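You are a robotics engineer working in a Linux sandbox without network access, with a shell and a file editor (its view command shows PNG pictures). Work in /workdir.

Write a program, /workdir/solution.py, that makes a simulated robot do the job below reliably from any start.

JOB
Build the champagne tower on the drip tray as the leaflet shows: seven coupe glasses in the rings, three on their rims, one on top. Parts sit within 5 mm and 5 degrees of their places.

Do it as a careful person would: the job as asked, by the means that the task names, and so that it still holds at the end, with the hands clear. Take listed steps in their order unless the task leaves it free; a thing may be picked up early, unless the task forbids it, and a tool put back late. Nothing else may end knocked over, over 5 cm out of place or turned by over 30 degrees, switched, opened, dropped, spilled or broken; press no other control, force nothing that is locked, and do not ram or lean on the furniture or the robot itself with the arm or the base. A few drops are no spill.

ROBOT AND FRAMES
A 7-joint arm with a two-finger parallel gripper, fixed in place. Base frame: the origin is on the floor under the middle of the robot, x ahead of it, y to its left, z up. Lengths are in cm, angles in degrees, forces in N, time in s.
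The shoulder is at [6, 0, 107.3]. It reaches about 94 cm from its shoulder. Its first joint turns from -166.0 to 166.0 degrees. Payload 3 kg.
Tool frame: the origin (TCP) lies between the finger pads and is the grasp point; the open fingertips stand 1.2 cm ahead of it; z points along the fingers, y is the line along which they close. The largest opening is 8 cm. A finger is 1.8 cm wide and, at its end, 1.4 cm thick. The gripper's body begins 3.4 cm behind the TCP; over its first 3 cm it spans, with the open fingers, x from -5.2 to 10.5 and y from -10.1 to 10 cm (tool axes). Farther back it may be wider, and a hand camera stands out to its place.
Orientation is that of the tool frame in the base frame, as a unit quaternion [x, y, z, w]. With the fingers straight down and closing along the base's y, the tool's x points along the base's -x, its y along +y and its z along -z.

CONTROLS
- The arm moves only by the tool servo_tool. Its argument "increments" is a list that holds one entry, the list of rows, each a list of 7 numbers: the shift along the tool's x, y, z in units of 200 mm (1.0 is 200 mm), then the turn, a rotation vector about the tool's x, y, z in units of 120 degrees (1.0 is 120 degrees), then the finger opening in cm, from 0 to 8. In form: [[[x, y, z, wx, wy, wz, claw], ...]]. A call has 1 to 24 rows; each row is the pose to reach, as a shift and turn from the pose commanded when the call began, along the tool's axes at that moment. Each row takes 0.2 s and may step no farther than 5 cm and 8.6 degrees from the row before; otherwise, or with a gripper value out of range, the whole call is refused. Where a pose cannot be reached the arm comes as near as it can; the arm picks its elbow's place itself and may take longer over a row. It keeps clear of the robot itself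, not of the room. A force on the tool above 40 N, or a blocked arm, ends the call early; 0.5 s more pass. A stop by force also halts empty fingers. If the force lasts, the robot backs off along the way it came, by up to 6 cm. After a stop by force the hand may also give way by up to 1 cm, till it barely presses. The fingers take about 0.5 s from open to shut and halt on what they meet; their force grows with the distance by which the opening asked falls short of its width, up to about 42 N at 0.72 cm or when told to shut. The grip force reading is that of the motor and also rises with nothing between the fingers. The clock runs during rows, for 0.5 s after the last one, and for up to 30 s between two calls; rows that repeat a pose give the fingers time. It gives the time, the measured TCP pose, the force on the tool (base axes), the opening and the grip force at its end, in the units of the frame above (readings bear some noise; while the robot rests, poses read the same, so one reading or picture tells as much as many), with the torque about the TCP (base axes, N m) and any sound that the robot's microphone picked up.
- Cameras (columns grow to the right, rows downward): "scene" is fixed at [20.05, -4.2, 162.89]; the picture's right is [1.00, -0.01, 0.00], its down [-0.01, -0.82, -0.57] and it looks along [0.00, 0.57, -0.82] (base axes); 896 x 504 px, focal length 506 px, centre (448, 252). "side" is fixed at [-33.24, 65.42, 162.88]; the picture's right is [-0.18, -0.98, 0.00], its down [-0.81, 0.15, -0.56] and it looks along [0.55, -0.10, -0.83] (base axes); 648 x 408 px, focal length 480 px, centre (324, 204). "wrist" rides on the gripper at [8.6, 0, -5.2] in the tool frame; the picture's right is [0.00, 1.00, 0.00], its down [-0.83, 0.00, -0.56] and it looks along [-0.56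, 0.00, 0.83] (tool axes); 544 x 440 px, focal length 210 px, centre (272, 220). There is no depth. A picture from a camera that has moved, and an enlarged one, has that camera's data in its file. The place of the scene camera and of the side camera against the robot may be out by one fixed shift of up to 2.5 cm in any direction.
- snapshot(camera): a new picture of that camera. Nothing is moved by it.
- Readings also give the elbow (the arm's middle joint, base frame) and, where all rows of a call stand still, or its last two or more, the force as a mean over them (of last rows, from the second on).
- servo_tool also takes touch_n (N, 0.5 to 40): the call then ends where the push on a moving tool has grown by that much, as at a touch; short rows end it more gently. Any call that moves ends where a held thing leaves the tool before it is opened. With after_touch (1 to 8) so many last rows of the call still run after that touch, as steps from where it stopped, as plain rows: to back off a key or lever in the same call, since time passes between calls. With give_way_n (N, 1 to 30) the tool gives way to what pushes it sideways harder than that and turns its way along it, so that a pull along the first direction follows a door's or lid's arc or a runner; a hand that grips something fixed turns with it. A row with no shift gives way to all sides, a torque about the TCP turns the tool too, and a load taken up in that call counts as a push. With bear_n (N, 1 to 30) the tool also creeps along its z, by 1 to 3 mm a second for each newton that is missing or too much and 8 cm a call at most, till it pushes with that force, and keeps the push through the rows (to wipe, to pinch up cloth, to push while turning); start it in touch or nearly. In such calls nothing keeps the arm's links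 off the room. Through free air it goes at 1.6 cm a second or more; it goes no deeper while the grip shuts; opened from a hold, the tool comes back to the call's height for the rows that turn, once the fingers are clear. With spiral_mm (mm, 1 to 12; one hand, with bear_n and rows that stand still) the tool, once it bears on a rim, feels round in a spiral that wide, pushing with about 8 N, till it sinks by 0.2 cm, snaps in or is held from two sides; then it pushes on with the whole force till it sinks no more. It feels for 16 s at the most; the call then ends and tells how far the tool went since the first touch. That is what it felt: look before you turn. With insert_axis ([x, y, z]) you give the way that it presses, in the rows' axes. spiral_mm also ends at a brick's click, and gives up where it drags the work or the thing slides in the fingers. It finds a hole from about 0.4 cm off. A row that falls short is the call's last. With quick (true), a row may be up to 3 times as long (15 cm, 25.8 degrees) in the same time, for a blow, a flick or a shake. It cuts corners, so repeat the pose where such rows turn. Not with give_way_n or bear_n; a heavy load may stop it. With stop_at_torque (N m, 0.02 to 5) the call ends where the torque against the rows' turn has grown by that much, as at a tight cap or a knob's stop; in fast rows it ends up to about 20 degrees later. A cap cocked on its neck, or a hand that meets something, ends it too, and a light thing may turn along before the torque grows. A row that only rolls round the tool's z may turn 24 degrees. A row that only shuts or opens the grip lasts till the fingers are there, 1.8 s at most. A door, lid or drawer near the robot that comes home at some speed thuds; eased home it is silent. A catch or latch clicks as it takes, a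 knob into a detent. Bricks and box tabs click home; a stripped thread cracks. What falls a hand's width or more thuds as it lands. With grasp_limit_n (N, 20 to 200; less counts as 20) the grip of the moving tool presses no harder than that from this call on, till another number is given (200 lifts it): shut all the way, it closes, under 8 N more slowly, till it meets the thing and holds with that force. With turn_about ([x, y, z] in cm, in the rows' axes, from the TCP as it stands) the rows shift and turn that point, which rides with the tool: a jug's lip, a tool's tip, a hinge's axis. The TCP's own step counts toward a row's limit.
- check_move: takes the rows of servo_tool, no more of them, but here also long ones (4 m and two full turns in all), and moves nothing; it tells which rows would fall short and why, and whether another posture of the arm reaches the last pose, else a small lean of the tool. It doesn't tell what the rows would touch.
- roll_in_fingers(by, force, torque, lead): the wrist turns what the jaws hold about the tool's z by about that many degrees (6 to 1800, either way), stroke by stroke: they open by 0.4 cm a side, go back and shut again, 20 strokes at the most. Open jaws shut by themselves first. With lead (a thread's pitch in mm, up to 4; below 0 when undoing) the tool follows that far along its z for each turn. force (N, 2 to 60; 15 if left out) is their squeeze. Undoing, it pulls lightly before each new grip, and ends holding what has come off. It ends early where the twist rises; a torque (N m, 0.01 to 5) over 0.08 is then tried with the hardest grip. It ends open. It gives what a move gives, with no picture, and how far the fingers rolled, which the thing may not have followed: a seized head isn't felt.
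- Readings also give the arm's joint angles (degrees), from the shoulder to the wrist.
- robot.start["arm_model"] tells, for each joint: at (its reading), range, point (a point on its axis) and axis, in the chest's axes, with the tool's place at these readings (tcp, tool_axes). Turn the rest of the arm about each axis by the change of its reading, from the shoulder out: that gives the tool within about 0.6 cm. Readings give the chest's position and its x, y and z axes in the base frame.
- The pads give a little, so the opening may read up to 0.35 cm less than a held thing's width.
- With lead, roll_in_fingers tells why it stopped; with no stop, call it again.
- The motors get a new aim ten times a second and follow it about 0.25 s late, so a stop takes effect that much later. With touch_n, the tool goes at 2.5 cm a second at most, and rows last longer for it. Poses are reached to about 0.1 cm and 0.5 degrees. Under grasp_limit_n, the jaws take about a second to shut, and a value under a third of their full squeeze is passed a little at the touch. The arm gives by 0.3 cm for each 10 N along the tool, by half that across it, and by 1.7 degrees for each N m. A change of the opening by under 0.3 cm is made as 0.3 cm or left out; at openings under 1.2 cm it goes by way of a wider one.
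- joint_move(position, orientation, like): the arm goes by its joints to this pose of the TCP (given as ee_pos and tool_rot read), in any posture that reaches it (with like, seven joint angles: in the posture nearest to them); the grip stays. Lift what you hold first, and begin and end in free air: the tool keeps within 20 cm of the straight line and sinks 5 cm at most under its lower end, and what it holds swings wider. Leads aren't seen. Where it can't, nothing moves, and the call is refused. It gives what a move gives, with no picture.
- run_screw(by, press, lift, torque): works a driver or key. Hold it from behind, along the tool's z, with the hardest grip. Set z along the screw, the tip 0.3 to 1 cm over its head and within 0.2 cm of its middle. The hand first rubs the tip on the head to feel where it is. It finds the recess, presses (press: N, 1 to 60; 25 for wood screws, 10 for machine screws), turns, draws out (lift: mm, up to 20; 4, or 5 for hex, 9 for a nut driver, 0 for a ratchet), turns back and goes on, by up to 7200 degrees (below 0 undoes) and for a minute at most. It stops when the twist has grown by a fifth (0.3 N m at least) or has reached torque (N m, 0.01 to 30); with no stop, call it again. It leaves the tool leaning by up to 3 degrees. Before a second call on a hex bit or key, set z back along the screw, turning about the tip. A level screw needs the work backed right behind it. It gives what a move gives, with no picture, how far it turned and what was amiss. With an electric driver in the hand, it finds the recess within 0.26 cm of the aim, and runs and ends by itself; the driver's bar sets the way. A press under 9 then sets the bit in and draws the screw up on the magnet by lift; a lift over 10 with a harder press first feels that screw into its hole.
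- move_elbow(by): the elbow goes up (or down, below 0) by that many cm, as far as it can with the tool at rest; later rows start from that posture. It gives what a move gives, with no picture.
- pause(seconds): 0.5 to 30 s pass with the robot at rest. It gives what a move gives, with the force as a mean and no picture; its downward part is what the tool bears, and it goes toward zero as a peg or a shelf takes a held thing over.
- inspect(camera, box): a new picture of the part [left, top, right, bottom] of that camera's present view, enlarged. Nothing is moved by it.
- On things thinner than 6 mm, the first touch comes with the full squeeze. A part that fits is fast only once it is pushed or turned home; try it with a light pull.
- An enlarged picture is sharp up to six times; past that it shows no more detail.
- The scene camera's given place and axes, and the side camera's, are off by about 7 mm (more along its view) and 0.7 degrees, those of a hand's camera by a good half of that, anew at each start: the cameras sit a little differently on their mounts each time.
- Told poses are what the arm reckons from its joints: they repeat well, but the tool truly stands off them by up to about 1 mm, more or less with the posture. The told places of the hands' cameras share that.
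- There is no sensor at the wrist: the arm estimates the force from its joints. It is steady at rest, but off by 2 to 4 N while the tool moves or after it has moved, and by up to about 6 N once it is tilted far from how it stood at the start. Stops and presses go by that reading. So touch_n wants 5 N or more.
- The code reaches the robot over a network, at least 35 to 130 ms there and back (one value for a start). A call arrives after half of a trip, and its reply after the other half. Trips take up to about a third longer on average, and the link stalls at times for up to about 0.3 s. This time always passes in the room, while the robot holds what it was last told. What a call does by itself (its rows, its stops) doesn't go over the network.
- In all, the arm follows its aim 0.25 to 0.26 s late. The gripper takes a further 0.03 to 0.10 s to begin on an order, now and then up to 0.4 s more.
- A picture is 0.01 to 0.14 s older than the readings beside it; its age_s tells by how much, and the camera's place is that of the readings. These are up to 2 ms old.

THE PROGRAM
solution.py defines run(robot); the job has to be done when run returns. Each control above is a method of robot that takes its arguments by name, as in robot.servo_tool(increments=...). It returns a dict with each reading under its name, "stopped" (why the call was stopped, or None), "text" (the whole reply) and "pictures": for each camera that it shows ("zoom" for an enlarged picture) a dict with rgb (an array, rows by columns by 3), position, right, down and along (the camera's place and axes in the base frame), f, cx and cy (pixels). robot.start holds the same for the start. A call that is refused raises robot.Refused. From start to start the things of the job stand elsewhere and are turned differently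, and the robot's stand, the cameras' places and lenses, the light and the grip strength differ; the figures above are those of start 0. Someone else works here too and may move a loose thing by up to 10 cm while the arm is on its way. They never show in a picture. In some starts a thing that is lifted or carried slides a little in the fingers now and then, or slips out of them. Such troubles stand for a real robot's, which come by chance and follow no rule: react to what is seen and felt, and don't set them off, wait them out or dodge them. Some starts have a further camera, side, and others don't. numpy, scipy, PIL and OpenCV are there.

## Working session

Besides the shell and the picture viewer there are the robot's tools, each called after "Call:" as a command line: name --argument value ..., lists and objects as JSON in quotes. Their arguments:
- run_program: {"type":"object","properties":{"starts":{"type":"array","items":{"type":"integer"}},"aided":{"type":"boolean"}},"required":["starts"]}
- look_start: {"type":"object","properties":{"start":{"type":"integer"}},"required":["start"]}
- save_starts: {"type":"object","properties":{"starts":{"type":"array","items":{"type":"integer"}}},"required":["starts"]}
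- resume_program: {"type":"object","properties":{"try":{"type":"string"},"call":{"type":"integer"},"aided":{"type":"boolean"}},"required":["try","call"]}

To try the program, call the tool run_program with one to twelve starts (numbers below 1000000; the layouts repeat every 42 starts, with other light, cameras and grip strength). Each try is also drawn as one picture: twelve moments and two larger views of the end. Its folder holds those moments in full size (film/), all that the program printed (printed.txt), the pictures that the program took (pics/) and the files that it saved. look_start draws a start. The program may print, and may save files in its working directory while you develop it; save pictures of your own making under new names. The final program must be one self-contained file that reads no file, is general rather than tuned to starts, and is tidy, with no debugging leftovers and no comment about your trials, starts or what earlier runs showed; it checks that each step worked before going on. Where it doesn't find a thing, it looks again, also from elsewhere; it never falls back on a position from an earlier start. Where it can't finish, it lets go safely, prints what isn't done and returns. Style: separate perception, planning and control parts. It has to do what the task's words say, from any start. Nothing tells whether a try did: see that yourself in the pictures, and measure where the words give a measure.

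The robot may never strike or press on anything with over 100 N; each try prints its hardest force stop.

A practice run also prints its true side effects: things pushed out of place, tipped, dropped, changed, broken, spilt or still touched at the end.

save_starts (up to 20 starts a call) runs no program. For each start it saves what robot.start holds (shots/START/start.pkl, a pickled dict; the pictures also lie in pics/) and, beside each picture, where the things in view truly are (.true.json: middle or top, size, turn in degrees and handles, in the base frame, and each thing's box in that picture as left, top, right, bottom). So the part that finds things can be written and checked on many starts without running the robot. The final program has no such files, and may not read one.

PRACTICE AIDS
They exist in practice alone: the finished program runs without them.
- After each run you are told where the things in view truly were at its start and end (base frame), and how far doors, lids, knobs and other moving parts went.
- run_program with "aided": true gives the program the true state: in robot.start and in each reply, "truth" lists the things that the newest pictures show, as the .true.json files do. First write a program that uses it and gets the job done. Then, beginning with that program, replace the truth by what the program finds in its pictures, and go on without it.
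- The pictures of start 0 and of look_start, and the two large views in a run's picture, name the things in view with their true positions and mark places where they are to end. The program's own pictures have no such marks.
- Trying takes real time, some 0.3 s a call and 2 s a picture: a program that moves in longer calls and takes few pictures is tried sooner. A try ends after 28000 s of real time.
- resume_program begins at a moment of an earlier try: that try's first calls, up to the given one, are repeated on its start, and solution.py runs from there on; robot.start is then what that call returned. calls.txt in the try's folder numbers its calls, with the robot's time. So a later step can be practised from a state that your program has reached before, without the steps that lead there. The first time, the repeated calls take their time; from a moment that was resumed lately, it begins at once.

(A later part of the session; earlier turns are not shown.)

View /workdir/runs/034_start47/film.png

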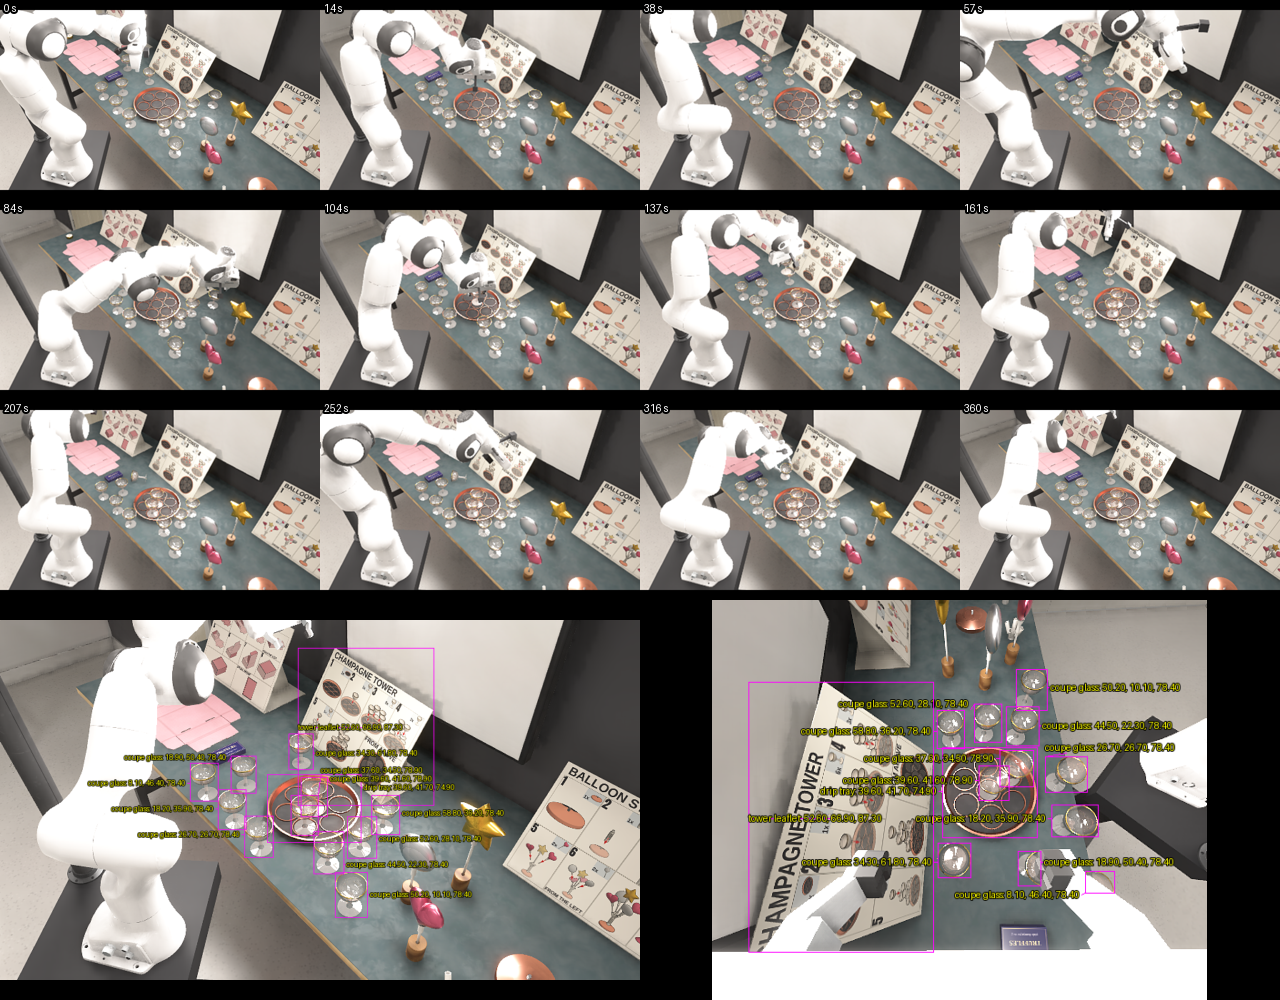

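```bash
cd /workdir; ls; cp -r src dev/src_033; cat build.sh; wc -l src/*
```

```text
build.sh
dev
mont.py
pics
runs
shots
solution.py
src
start0
survey.py
v
#!/bin/bash
cd /workdir; cat src/*.py > dev/lib.py
if [ "$1" = final ]; then cp dev/lib.py solution.py; else cat dev/lib.py dev/hook.py > solution.py; fi
python -m pyflakes solution.py 2>/dev/null; python -c "import ast;ast.parse(open('solution.py').read())"; wc -l solution.py
  178 src/0_head.py
  522 src/1_perception.py
   59 src/2_poses.py
   49 src/3a_kin.py
  365 src/3b_plan.py
  123 src/4_control.py
  420 src/5_job.py
 1716 total
```

```bash
cd /workdir; cat src/3a_kin.py src/4_control.py
```

```text
class Kinematics:
    """The arm's joints for many poses at once."""

    SPARE = np.array([4.0, 6.0, 6.0, 3.5, 10.0, 8.0, 12.0])     # kept from the joints' ends
    LEAST_BEND = 35.0

    def __init__(self, start):
        model = start["arm_model"]
        chest, origin = np.array(start["chest axes"], float).T, np.array(start["chest position"], float)
        self.home = np.array(model["at"], float)
        self.points = origin + np.array(model["point"]) @ chest.T
        self.axes = np.array(model["axis"]) @ chest.T
        self.axes /= np.linalg.norm(self.axes, axis=1, keepdims=True)
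        self.tool = Pose(origin + chest @ model["tcp"], chest @ np.array(model["tool_axes"]).T)
        self.low, self.high = np.array(model["range"], float).T + [self.SPARE, -self.SPARE]
        self.low[3] = self.LEAST_BEND
        self.shoulder = self.points[0]
        self.ways = Ways(self.shoulder)

    def forward(self, joints):
        """Points and axes of the joints, and place and axes of the tool."""
        rotation, shift = np.tile(np.eye(3), (len(joints), 1, 1)), np.zeros((len(joints), 3))
        points, axes = [], []
        for point, axis, angle in zip(self.points, self.axes, (joints - self.home).T):
            points.append(rotation @ point + shift)
            axes.append(rotation @ axis)
            rotation = rotation @ turn(angle[:, None] * axis)
            shift = points[-1] - rotation @ point
        return np.stack(points, 1), np.stack(axes, 1), rotation @ self.tool.place + shift, rotation @ self.tool.axes

    def inverse(self, poses):
        """Joint angles with the elbow up, and whether they reach each pose with some travel to spare."""
        places, axes = np.array([pose.place for pose in poses]), np.array([pose.axes for pose in poses])
        swing = heading(places - self.shoulder)
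        wrist = self.ways.wrist_turn(heading(axes[:, :, 1]) + 90.0, swing)
        joints = np.tile([0.0, 15.0, 0.0, 115.0, 0.0, 55.0, 0.0], (len(places), 1))
        joints[:, 0], joints[:, 6] = swing, 180.0 - wrist
        moving = [0, 1, 3, 4, 5, 6]
        for _ in range(12):
            points, spins, place, tool_axes = self.forward(joints)
            twist = np.radians(turn_vector(axes @ tool_axes.transpose(0, 2, 1)))
            miss = np.hstack([places - place, 20 * twist])
            slopes = np.dstack([np.cross(spins, place[:, None] - points), 20 * spins])[:, moving]
            step = np.degrees(np.linalg.solve(slopes @ slopes.transpose(0, 2, 1) + 2 * np.eye(6),
                                              slopes @ miss[..., None])[..., 0])
            joints[:, moving] += step / np.maximum(1.0, np.abs(step).max(1, keepdims=True) / 25)
        inside = np.all((joints > self.low) & (joints < self.high), 1)
        return joints, inside & (np.linalg.norm(miss, axis=1) < 0.2)

# ---------------------------------------------------------------------------------------------
# Control
# ---------------------------------------------------------------------------------------------

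class Arm:
    """Moves the tool through poses and keeps track of the pose that is commanded."""

    ROWS = 24
    GRIP_FORCE = 22.0
    TOUCH_FORCE = 6.0

    def __init__(self, robot, kinematics):
        self.robot, self.kinematics, self.ways = robot, kinematics, kinematics.ways
        self.reading = robot.start
        self.aim = self.pose
        self.opening = 8.0

    @property
    def pose(self):
        return Pose(np.array(self.reading["ee_pos"], float), Rotation.from_quat(self.reading["tool_rot"]).as_matrix())

    @property
    def width(self):
        return float(self.reading["grip_width"])

    def rows(self, poses):
        return [[[*map(float, self.aim.axes.T @ (pose.place - self.aim.place) / 20.0),
                  *map(float, turn_vector(self.aim.axes.T @ pose.axes) / 120.0), float(self.opening)]
                 for pose in poses]]

    def send(self, poses, **options):
        """One call. Tells whether it ran to its end."""
        try:
            self.reading = self.robot.servo_tool(increments=self.rows(poses), **options)
        except self.robot.Refused as refusal:
            raise Trouble(f"a move was refused ({refusal})") from refusal
        pose, goal = self.pose, poses[-1]
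        miss, twist = pose.place - goal.place, turn_vector(goal.axes.T @ pose.axes)
        arrived = not self.reading["stopped"] and np.linalg.norm(miss) < 1.0 and np.linalg.norm(twist) < 4.0
        self.aim = Pose(goal.place + 0.3 * miss, goal.axes @ turn(0.3 * twist)) if arrived else pose
        if "left the tool" in (self.reading["stopped"] or ""):
            raise Slip
        return arrived

    def eased(self, start, goal, speed):
        """Runs of rows from start to goal, each of which begins and ends gently."""
        steps = self.ways.steps(start, goal, 4.5 * speed, 7.8 * speed)
        parts = int(steps // (self.ROWS - 3)) + 1
        count = int(np.ceil(steps / parts + 1.6)) if steps > 0.3 else 1
        pace = np.minimum(1.0, 0.4 * np.minimum(np.arange(count, 0, -1), np.arange(1, count + 1)))
        return [self.ways.between(start, goal, (part + np.cumsum(pace) / pace.sum()) / parts) for part in range(parts)]

    def move(self, *goals, speed=1.0):
        """Go through the goals in free air."""
        calls = [[]]
        for start, goal in zip((self.aim, *goals), goals):
            for run in self.eased(start, goal, speed):
                if len(calls[-1]) + len(run) > self.ROWS:
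                    calls.append([])
                calls[-1] += run
        if len(calls[-1]) < self.ROWS:
            calls[-1].append(goals[-1])
        way = [self.aim]
        for call in calls:
            way += call
            if not self.send(call):
                reason = self.reading["stopped"] or "out of reach"
                self.back_off(way)
                raise Trouble(f"the arm stopped on its way ({reason})")

    def creep(self, *goals):
        """Go through the goals in short legs and keep the elbow up, which a leaning tool would draw aside."""
        for goal in goals:
            for pose in self.ways.sample(self.aim, goal, 9.0, 20.0):
                self.move(pose, speed=0.4)
                if self.drift()[1][0] > 3.0:
                    self.reading = self.robot.move_elbow(by=20.0)
                    self.aim = self.pose

    def back_off(self, way):
        """Return a little along a way that was cut short."""
        reached = np.argmin([self.ways.steps(self.aim, pose, 4.5, 7.8) for pose in way])
        self.send(self.ways.sample(self.aim, way[max(0, reached - 2)], 1.0, 3.0)[:self.ROWS])

    def can_reach(self, goal):
        """Whether the way to the goal is clear of the robot's own frame."""
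        way = self.ways.between(self.aim, goal, np.arange(1, 13) / 12)
        return "every row is in reach" in self.robot.check_move(increments=self.rows(way))["text"]

    def rise_to(self, z):
        """Go straight up to this height, or as far as the arm gets."""
        poses = [self.aim.at_height(height) for height in np.arange(z, self.aim.place[2], -2.0)]
        if poses and (reached := self.kinematics.inverse(poses)[1]).any():
            self.move(poses[reached.argmax()], speed=0.7)

    def feel(self, goal, step):
        """Go slowly to the goal and stop at a touch. Tells whether the goal was reached."""
        count = int(np.clip(np.ceil(np.linalg.norm(goal.place - self.aim.place) / step), 1, self.ROWS))
        return self.send(self.ways.between(self.aim, goal, np.arange(1, count + 1) / count),
                         touch_n=self.TOUCH_FORCE)

    def set_fingers(self, opening):
        self.opening = opening
        self.send([self.aim] * 3, grasp_limit_n=self.GRIP_FORCE)

    def drift(self):
        """The joint angles that the plans count on here, and how far the elbow and the wrist are from them."""
        (joints,), (reached,) = self.kinematics.inverse([self.aim])
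        planned, present = self.kinematics.forward(np.array([joints, self.reading["joint angles"]]))[0]
        return joints, reached * np.linalg.norm(planned - present, axis=1)[3:5]

    def raise_elbow(self):
        """Return to the planned posture. The tool has to be in free air."""
        joints, (elbow_drift, wrist_drift) = self.drift()
        if elbow_drift > 8.0 or wrist_drift > 1.2:
            try:
                self.reading = self.robot.joint_move(
                    position=self.aim.place.tolist(), like=joints.tolist(),
                    orientation=Rotation.from_matrix(self.aim.axes).as_quat().tolist())
            except self.robot.Refused:
                self.reading = self.robot.move_elbow(by=20.0)
            self.aim = self.pose
```

```bash
cd /workdir; cat src/5_job.py
```

```text
class Surveyor:
    """Takes the hand camera round to find the tray, the leaflet, the glasses and the free room."""

    LOWEST = 38.0           # over the table, for ways that count on nothing but TALLEST
    TRAY_VIEWS = [(34, 95, 0), (19, 140, 18), (19, 220, -18), (34, 265, 0), (34, 350, 0)]   # height, wrist, lean
    CLOSE_VIEWS = (110.0, 220.0, 330.0)     # wrist
    TABLE_VIEWS = [(-15, 8, 38), (-34, 12, 38), (-54, -2, 38), (-34, -16, 38), (-36, -26, 58), (-46, -4, 58),
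                   (-30, 16, 58), (0, 12, 58), (-12, -10, 58), (0, -32, 58), (16, -10, 58), (32, 16, 58),
                   (44, -4, 58), (36, -26, 58), (32, -16, 38), (34, 12, 38), (15, 8, 38)]     # right, back, height

    def __init__(self, robot, arm):
        self.robot, self.arm = robot, arm
        self.shoulder = arm.kinematics.shoulder
        self.mount = np.zeros(6)

    def look(self):
        return View(self.robot.snapshot(camera="wrist")["pictures"]["wrist"], self.mount)

    def look_from(self, pose):
        self.arm.move(pose)
        self.arm.raise_elbow()
        return self.look()

    def over(self, point, height, wrist, lean):
        return Pose(point + height * UP, pointing_down(heading(point - self.shoulder) + wrist) @ turn([0.0, lean, 0.0]))

    def tray_guesses(self):
        """Rough places of the tray: from the fixed cameras, then from a sweep of the hand camera."""
        heights = self.shoulder[2] + np.arange(-46.0, -15.0, 3.0)
        for camera in sorted(set(self.robot.start["pictures"]) - {"wrist"}):
            view = View(self.robot.snapshot(camera=camera)["pictures"][camera])
            yield spot_tray(view, self.shoulder, 90.0, heights)
        self.arm.rise_to(self.shoulder[2] + 15.0)
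        for swing in heading(self.arm.aim.place - self.shoulder) + np.array([0.0, -35.0, 35.0]):
            view = self.look_from(self.over(self.shoulder + 45.0 * unit(swing), 15.0, 180.0, 0.0))
            yield spot_tray(view, self.shoulder, 90.0, heights)

    def study_tray(self):
        """Find the tray and calibrate the hand camera on it: (tray, views)."""
        for score, rough in self.tray_guesses():
            if score < 0.35:
                continue
            self.arm.rise_to(rough[2] + 40.0)
            views = [self.look_from(self.over(rough, 40.0, 180.0, 0.0))]
            tray = find_tray(views[0], rough, 15.0, rough[2] + np.arange(-8.0, 9.0, 2.0))
            if tray is None:
                continue
            views += [self.look_from(self.over(tray.centre, *view)) for view in self.TRAY_VIEWS]
            guesses = [find_tray(view, tray.centre, 18.0, tray.centre[2] + np.arange(-2.0, 3.0, 2.0)) or tray
                       for view in views]
            tray, mount, support = fit_tray(views, guesses, self.mount)
            if support > 0.7:
                self.mount = mount
                return tray, views
        raise Trouble("the drip tray was not found")

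    def study_table(self, tray, yaw, offset):
        """Views from above. Where the robot's own frame is in the way, the view is taken from lower down."""
        views = []
        for right, back, height in self.TABLE_VIEWS:
            point = tray.centre + right * unit(yaw - 90.0) + back * unit(yaw)
            poses = (overhead_pose(self.arm.kinematics, point + z * UP)
                     for z in (max(height + offset, self.LOWEST), self.LOWEST))
            pose = next(filter(self.arm.can_reach, poses), None)
            if pose is not None:
                with suppress(Trouble):
                    views.append(self.look_from(pose))
        return views

    def study(self, point, outline):
        """Enlarged views of the outline, with the hand over this point of the table or as near to it as it gets."""
        swing, distance = heading(point - self.shoulder), np.clip(level_distance(point, self.shoulder), 28.0, 68.0)
        point, views = np.array([*(self.shoulder + distance * unit(swing))[:2], point[2]]), []
        self.arm.rise_to(point[2] + self.LOWEST)
        for wrist in self.CLOSE_VIEWS:
            box = self.look_from(self.over(point, self.LOWEST, wrist, 0.0)).box(outline, 4)
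            views.append(View(self.robot.inspect(camera="wrist", box=box)["pictures"]["zoom"], self.mount))
        return views

    def study_tower(self, tray):
        return self.study(tray.centre, np.array([circle(tray.centre + tier * GLASS_HEIGHT * UP, radius)
                                                 for tier, radius in enumerate((TRAY_RADIUS + 2.0, 13.0, 9.5, 5.0))]))

    def study_glass(self, tray, rough):
        return self.study(np.array([*rough.top[:2], tray.centre[2]]), circle(rough.top, 2.5 * GLASS_RADIUS))


class Builder:
    """Builds the tower glass by glass and checks each step."""

    GLASSES = 11
    FULL_TIERS = (7, 10, 11)
    STEPS = 20              # for one place of the tower, at the most
    SETBACKS = 5
    WELL_PLACED = (0.3, 2.0)    # shift and tilt
    PASSABLE = (0.42, 3.5)

    def __init__(self, robot):
        self.arm = Arm(robot, Kinematics(robot.start))
        self.surveyor = Surveyor(robot, self.arm)
        self.tray = self.planner = None
        self.slots, self.loose, self.fallen, self.spots, self.shunned = [], [], [], [], []
        self.built = {}     # feet, by the index of their slot
        self.attempts = Counter()
        self.transfer = self.held = None

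    @property
    def feet(self):
        return self.loose + list(self.built.values()) + stand_ins(self.fallen, self.tray)

    @property
    def missing(self):
        return self.GLASSES - len(self.built) - len(self.loose) - len(self.fallen)

    def survey(self):
        """Find the tray, the leaflet, the glasses and the free room."""
        if self.planner:
            self.take_stock(self.planner.leaflet.yaw, [])
            return
        self.tray, views = self.surveyor.study_tray()
        leaflet = find_leaflet(views, self.tray, table_colour(views, self.tray))
        self.take_stock(leaflet.yaw if leaflet else heading(self.tray.centre - self.arm.ways.shoulder), views)

    def take_stock(self, yaw, views):
        """Find the loose glasses and the free room, with a second round if something is missing."""
        kinematics, astray = self.arm.kinematics, self.check_tower() if self.slots else []
        for offset in (0.0, -4.0):
            views = views + self.surveyor.study_table(self.tray, yaw, offset)
            colour = table_colour(views, self.tray)
            self.loose = find_glasses(views, self.tray, self.tray.centre, 60.0, 0.28) + astray
            self.find_fallen(views, colour)
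            leaflet = find_leaflet(views, self.tray, colour)
            if leaflet and self.missing <= 0:
                break
        if leaflet is None:
            raise Trouble("the leaflet was not found")
        room = map_room(views, self.tray, leaflet, self.feet, colour)
        self.planner = Planner(Space(kinematics, self.tray, room), self.tray, leaflet, self.shunned)
        if not self.built:
            self.slots = self.planner.slots()

    def find_fallen(self, views, colour):
        """Seek the glasses that are missing among the things that lie on the table."""
        self.fallen = []
        for rough in spot_fallen(views, self.tray, self.loose, colour)[:3] if self.missing > 0 else []:
            with suppress(Trouble):
                if self.missing > 0:
                    glass = see_fallen(self.surveyor.study_glass(self.tray, rough), self.tray, rough)
                    self.fallen += [glass] if glass else []

    def check_tower(self):
        """See which glasses still stand in their places. Gives the others that are found in the tower."""
        views = self.surveyor.study_tower(self.tray)
        if not any(map(self.tray_unmoved, views)):
            self.follow_tray()
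            views = self.surveyor.study_tower(self.tray)
        built, astray = {}, find_stacked(views, self.tray)
        for index, slot in reversed(list(enumerate(self.slots))):
            foot = agreed_foot(views, slot, 1 if index in self.built else 2)
            if any(stands_on(upper, slot) for upper in [*built.values(), *astray]):
                built[index] = self.built.get(index, slot)
            elif foot is not None and index in self.built and level_distance(foot, self.built[index]) < 0.4:
                built[index] = self.built[index]
            elif foot is not None:
                astray = without(astray, foot) + [foot]
            if index in built:
                astray = without(astray, slot)
        self.built = built
        return astray

    def tray_unmoved(self, view):
        """Whether the view shows the tray's rings in their places, or the glasses that hide them."""
        fits = ((fit_standing(view, foot, 0.6), foot) for foot in self.built.values())
        return tray_in_place(view, self.tray) or any(
            support > 0.3 and level_distance(seen, foot) < 0.4 for (seen, support), foot in fits)

    def follow_tray(self):
        """Find a tray that has been moved, and move the tower's places with it."""
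        old = self.tray
        found = find_tray(self.surveyor.look(), old.centre, 20.0, old.centre[2:])
        if found is None:
            raise Trouble("the drip tray is gone")
        spin = wrap(found.yaw - old.yaw, 60.0)
        self.tray = Tray(found.centre, old.yaw + spin)
        self.slots = [found.centre + turn(spin * UP) @ (slot - old.centre) for slot in self.slots]
        self.built = {index: self.slots[index] for index in self.built}

    def go_over(self, pose):
        """Take the empty hand to a place high above the pose."""
        route = self.planner.empty_route(self.arm.aim, pose, self.feet)
        if route is None:
            raise Trouble("there is no clear way to the glass")
        self.arm.move(route[0])
        self.arm.opening = 8.0
        self.arm.move(*route[1:])
        self.arm.raise_elbow()

    def were_moved(self, view, foot):
        """Bring a glass and its neighbours up to date. Tells whether any of them was moved."""
        before, self.loose = self.loose, follow_glasses(view, self.loose, foot, self.tray)
        return self.loose is not before

    def approach(self):
        """Bring the open hand over the glass. Gives the glass, or None if things have been moved."""
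        arm, grip, source = self.arm, self.transfer.grip, self.transfer.source
        hover = grip.hover(self.transfer.pick_pose)
        self.go_over(hover)
        if self.were_moved(self.surveyor.look(), source.foot):
            return None
        above, arm.opening = arm.aim, grip.opening
        if source.fallen:
            arm.creep(hover)
        else:
            arm.move(hover, speed=0.7)
        view = self.surveyor.look()
        if self.were_moved(view, source.foot):
            return None
        glass = see_glass(view, source)
        if glass is None and not self.were_moved(self.surveyor.look_from(above), source.foot):
            raise Trouble("a glass is not where it was")
        return glass

    def pick(self, glass):
        arm, grip = self.arm, self.transfer.grip
        pose = grip.pose(glass if glass.fallen else Glass(glass.plumb_foot), self.transfer.pick_yaw)
        arm.move(grip.hover(pose), speed=0.7)
        if not arm.feel(pose, 0.4):
            raise Trouble("the fingers met something above the glass")
        arm.set_fingers(grip.closing)
        if not grip.holds(arm.width):
            raise Trouble("the fingers did not close on the glass")
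        self.held = Held(glass, arm.pose)
        if off_tray(glass.foot, self.tray) and not glass.fallen:
            self.spots = without(self.spots, glass.foot) + [glass.foot]

    def carry(self, target, *goals, speed):
        """Move with the glass and see how it sits in the fingers. Gives the pose that stands it on the target."""
        arm, grip = self.arm, self.transfer.grip
        arm.move(*goals, speed=speed)
        if not grip.holds(arm.width):
            raise Slip
        view = self.surveyor.look()
        glass, support = follow_held(view, self.held.at(arm.pose), arm.pose.axes[:, 1])
        if support < 0.4:
            raise Trouble("the glass can't be made out in the fingers")
        self.held = Held(glass, arm.pose)
        if not off_tray(target, self.tray) and not self.tray_unmoved(view):
            raise Trouble("the tray is not where it was")
        seat = seating(arm.pose, glass, target)
        if self.planner.space.ease([seat], grip, self.feet)[0] < -0.3:
            raise Trouble("the glass sits too crooked in the fingers")
        return seat

    def route_to(self, pose):
        route = self.planner.loaded_route(self.arm.aim, pose, self.transfer.grip, self.held.at(self.arm.aim), self.feet)
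        if route is None:
            raise Trouble("there is no clear way for the glass")
        return route

    def place(self, target, yaw):
        """Stand the held glass on the target and see where it stands."""
        arm, grip = self.arm, self.transfer.grip
        seat = self.carry(target.foot, *self.route_to(grip.pose(target, yaw)), speed=0.5)
        arm.move(seat.at_height(arm.aim.place[2]), speed=0.3)
        for _ in range(3):
            seat = self.carry(target.foot, seat.shifted(2.0 * UP), speed=0.3)
            if self.touch_down(seat):
                break
        else:
            raise Trouble("the glass does not sit down in its place")
        arm.set_fingers(grip.opening)
        self.held = None
        arm.move(grip.hover(arm.aim), speed=0.3)
        glass = see_glass(self.surveyor.look(), target)
        if glass is None:
            raise Trouble("the glass does not stand where it was put")
        return glass

    def touch_down(self, seat):
        """Lower the glass till it stands. Tells whether that was at the right height."""
        arm = self.arm
        arm.move(seat.shifted(2.0 * UP), speed=0.3)
        return (arm.feel(seat.shifted(0.6 * UP), 0.3) and not arm.feel(seat.shifted(-0.4 * UP), 0.05)
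                and abs(arm.pose.place[2] - seat.place[2]) < 0.22 and self.transfer.grip.holds(arm.width))

    def set_down(self, target, yaw):
        """Put a glass that was picked up lying on the table, upright or not, and see from above where it is."""
        arm, grip = self.arm, self.transfer.grip
        seat = grip.pose(target, yaw)
        arm.creep(*self.route_to(seat), seat.shifted(2.0 * UP))
        if not grip.holds(arm.width):
            raise Slip
        if arm.feel(seat.shifted(-0.8 * UP), 0.12) or arm.pose.place[2] > seat.place[2] + 0.8:
            raise Trouble("the glass does not sit down on the table")
        arm.set_fingers(grip.opening)
        self.held = None
        arm.creep(grip.hover(arm.aim), arm.aim.shifted(16.0 * UP))
        views = self.surveyor.study_glass(self.tray, target)
        glass = see_fallen(views, self.tray, target) if target.fallen else see_standing(views, self.tray, target.foot)
        if glass is None:
            raise Trouble("the glass is not where it was put")
        return glass

    def put(self, target, yaw):
        return self.set_down(target, yaw) if self.transfer.source.fallen else self.place(target, yaw)

    def step(self):
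        """One transfer towards the first empty place of the tower."""
        index = min(set(range(self.GLASSES)) - set(self.built))
        self.transfer = self.planner.next_transfer(self.slots[index], self.loose, self.fallen,
                                                   list(self.built.values()), self.spots)
        if self.transfer is None:
            raise Trouble("no glass can be brought to the next place")
        glass = self.approach()
        if glass is None:
            return
        self.strike_off(self.transfer.source)
        if not self.fits(glass, index):
            self.pick(glass)
            glass = self.put(self.transfer.target, self.transfer.place_yaw)
            self.attempts[index] += not off_tray(glass.foot, self.tray)
        self.transfer = None
        if self.fits(glass, index):
            self.built[index] = glass.plumb_foot
            self.confirm_tier()
        elif glass.fallen:
            self.fallen.append(glass)
        else:
            self.loose.append(glass.plumb_foot)

    def strike_off(self, glass):
        """Forget the place of a glass that is about to be taken."""
        if glass.fallen:
            self.fallen.remove(glass)
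        else:
            self.loose = without(self.loose, glass.foot)
            self.built = {index: foot for index, foot in self.built.items() if without([foot], glass.foot)}

    def fits(self, glass, index):
        """Whether the glass stands well in this place. After several attempts more is let pass."""
        shift, tilt = self.WELL_PLACED if self.attempts[index] < 3 else self.PASSABLE
        return np.linalg.norm(glass.foot - self.slots[index]) < shift and glass.tilt < tilt

    def confirm_tier(self):
        count = len(self.built)
        if count in self.FULL_TIERS:
            self.loose += self.check_tower()
            if len(self.built) < count:
                raise Trouble("the tower is not as it was built")

    def shun_transfer(self):
        """Keep later plans away from the pose at which the present transfer failed."""
        if self.transfer:
            self.shunned.append(self.transfer.place_pose if self.held else self.transfer.pick_pose)

    @property
    def holding(self):
        return self.held is not None and self.transfer.grip.holds(self.arm.width)

    def let_go(self):
        """Put a glass that is still held back where it came from, or else straight down, and take the hand up."""
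        arm, transfer = self.arm, self.transfer
        if transfer is None:
            return
        with suppress(Trouble):
            if self.holding:
                self.put(transfer.source, transfer.pick_yaw)
        with suppress(Trouble):
            if self.holding:
                arm.feel(arm.aim.at_height(self.tray.centre[2] + GLASS_HEIGHT - DEEPEST - 1.0), 0.3)
        self.held = self.transfer = None
        arm.set_fingers(max(arm.opening, transfer.grip.opening))
        with suppress(Trouble):
            arm.move(transfer.grip.hover(arm.aim), speed=0.3)
            arm.opening = 8.0
            arm.rise_to(self.tray.centre[2] + Surveyor.LOWEST)

    def recover(self, trouble):
        """Free the hand after a setback and bring the arm back into its usual posture."""
        if not isinstance(trouble, Slip):
            self.shun_transfer()
        self.let_go()
        if self.tray and self.arm.aim.place[2] > self.tray.centre[2] + TALLEST:
            self.arm.raise_elbow()
        print(f"Looking round again: {trouble}.")

    def build(self):
        steps, setbacks, surveyed = Counter(), Counter(), False
        while not surveyed or len(self.built) < self.GLASSES:
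            stage = len(self.built)
            steps[stage] += 1
            if steps[stage] > self.STEPS:
                raise Trouble("the glasses don't stay in their places")
            try:
                if surveyed:
                    self.step()
                else:
                    self.survey()
                surveyed = True
            except Trouble as trouble:
                setbacks[stage] += 1
                if setbacks[stage] > self.SETBACKS:
                    raise
                self.recover(trouble)
                surveyed = False
        self.arm.rise_to(self.tray.centre[2] + Surveyor.LOWEST + 6.0)


def run(robot):
    builder = Builder(robot)
    try:
        builder.build()
    except (Trouble, robot.Refused) as trouble:
        with suppress(Trouble, robot.Refused):
            builder.let_go()
        print(f"Not done: {trouble}; {len(builder.built)} of {Builder.GLASSES} glasses stand in the tower.")
    else:
        print("The tower stands.")
```

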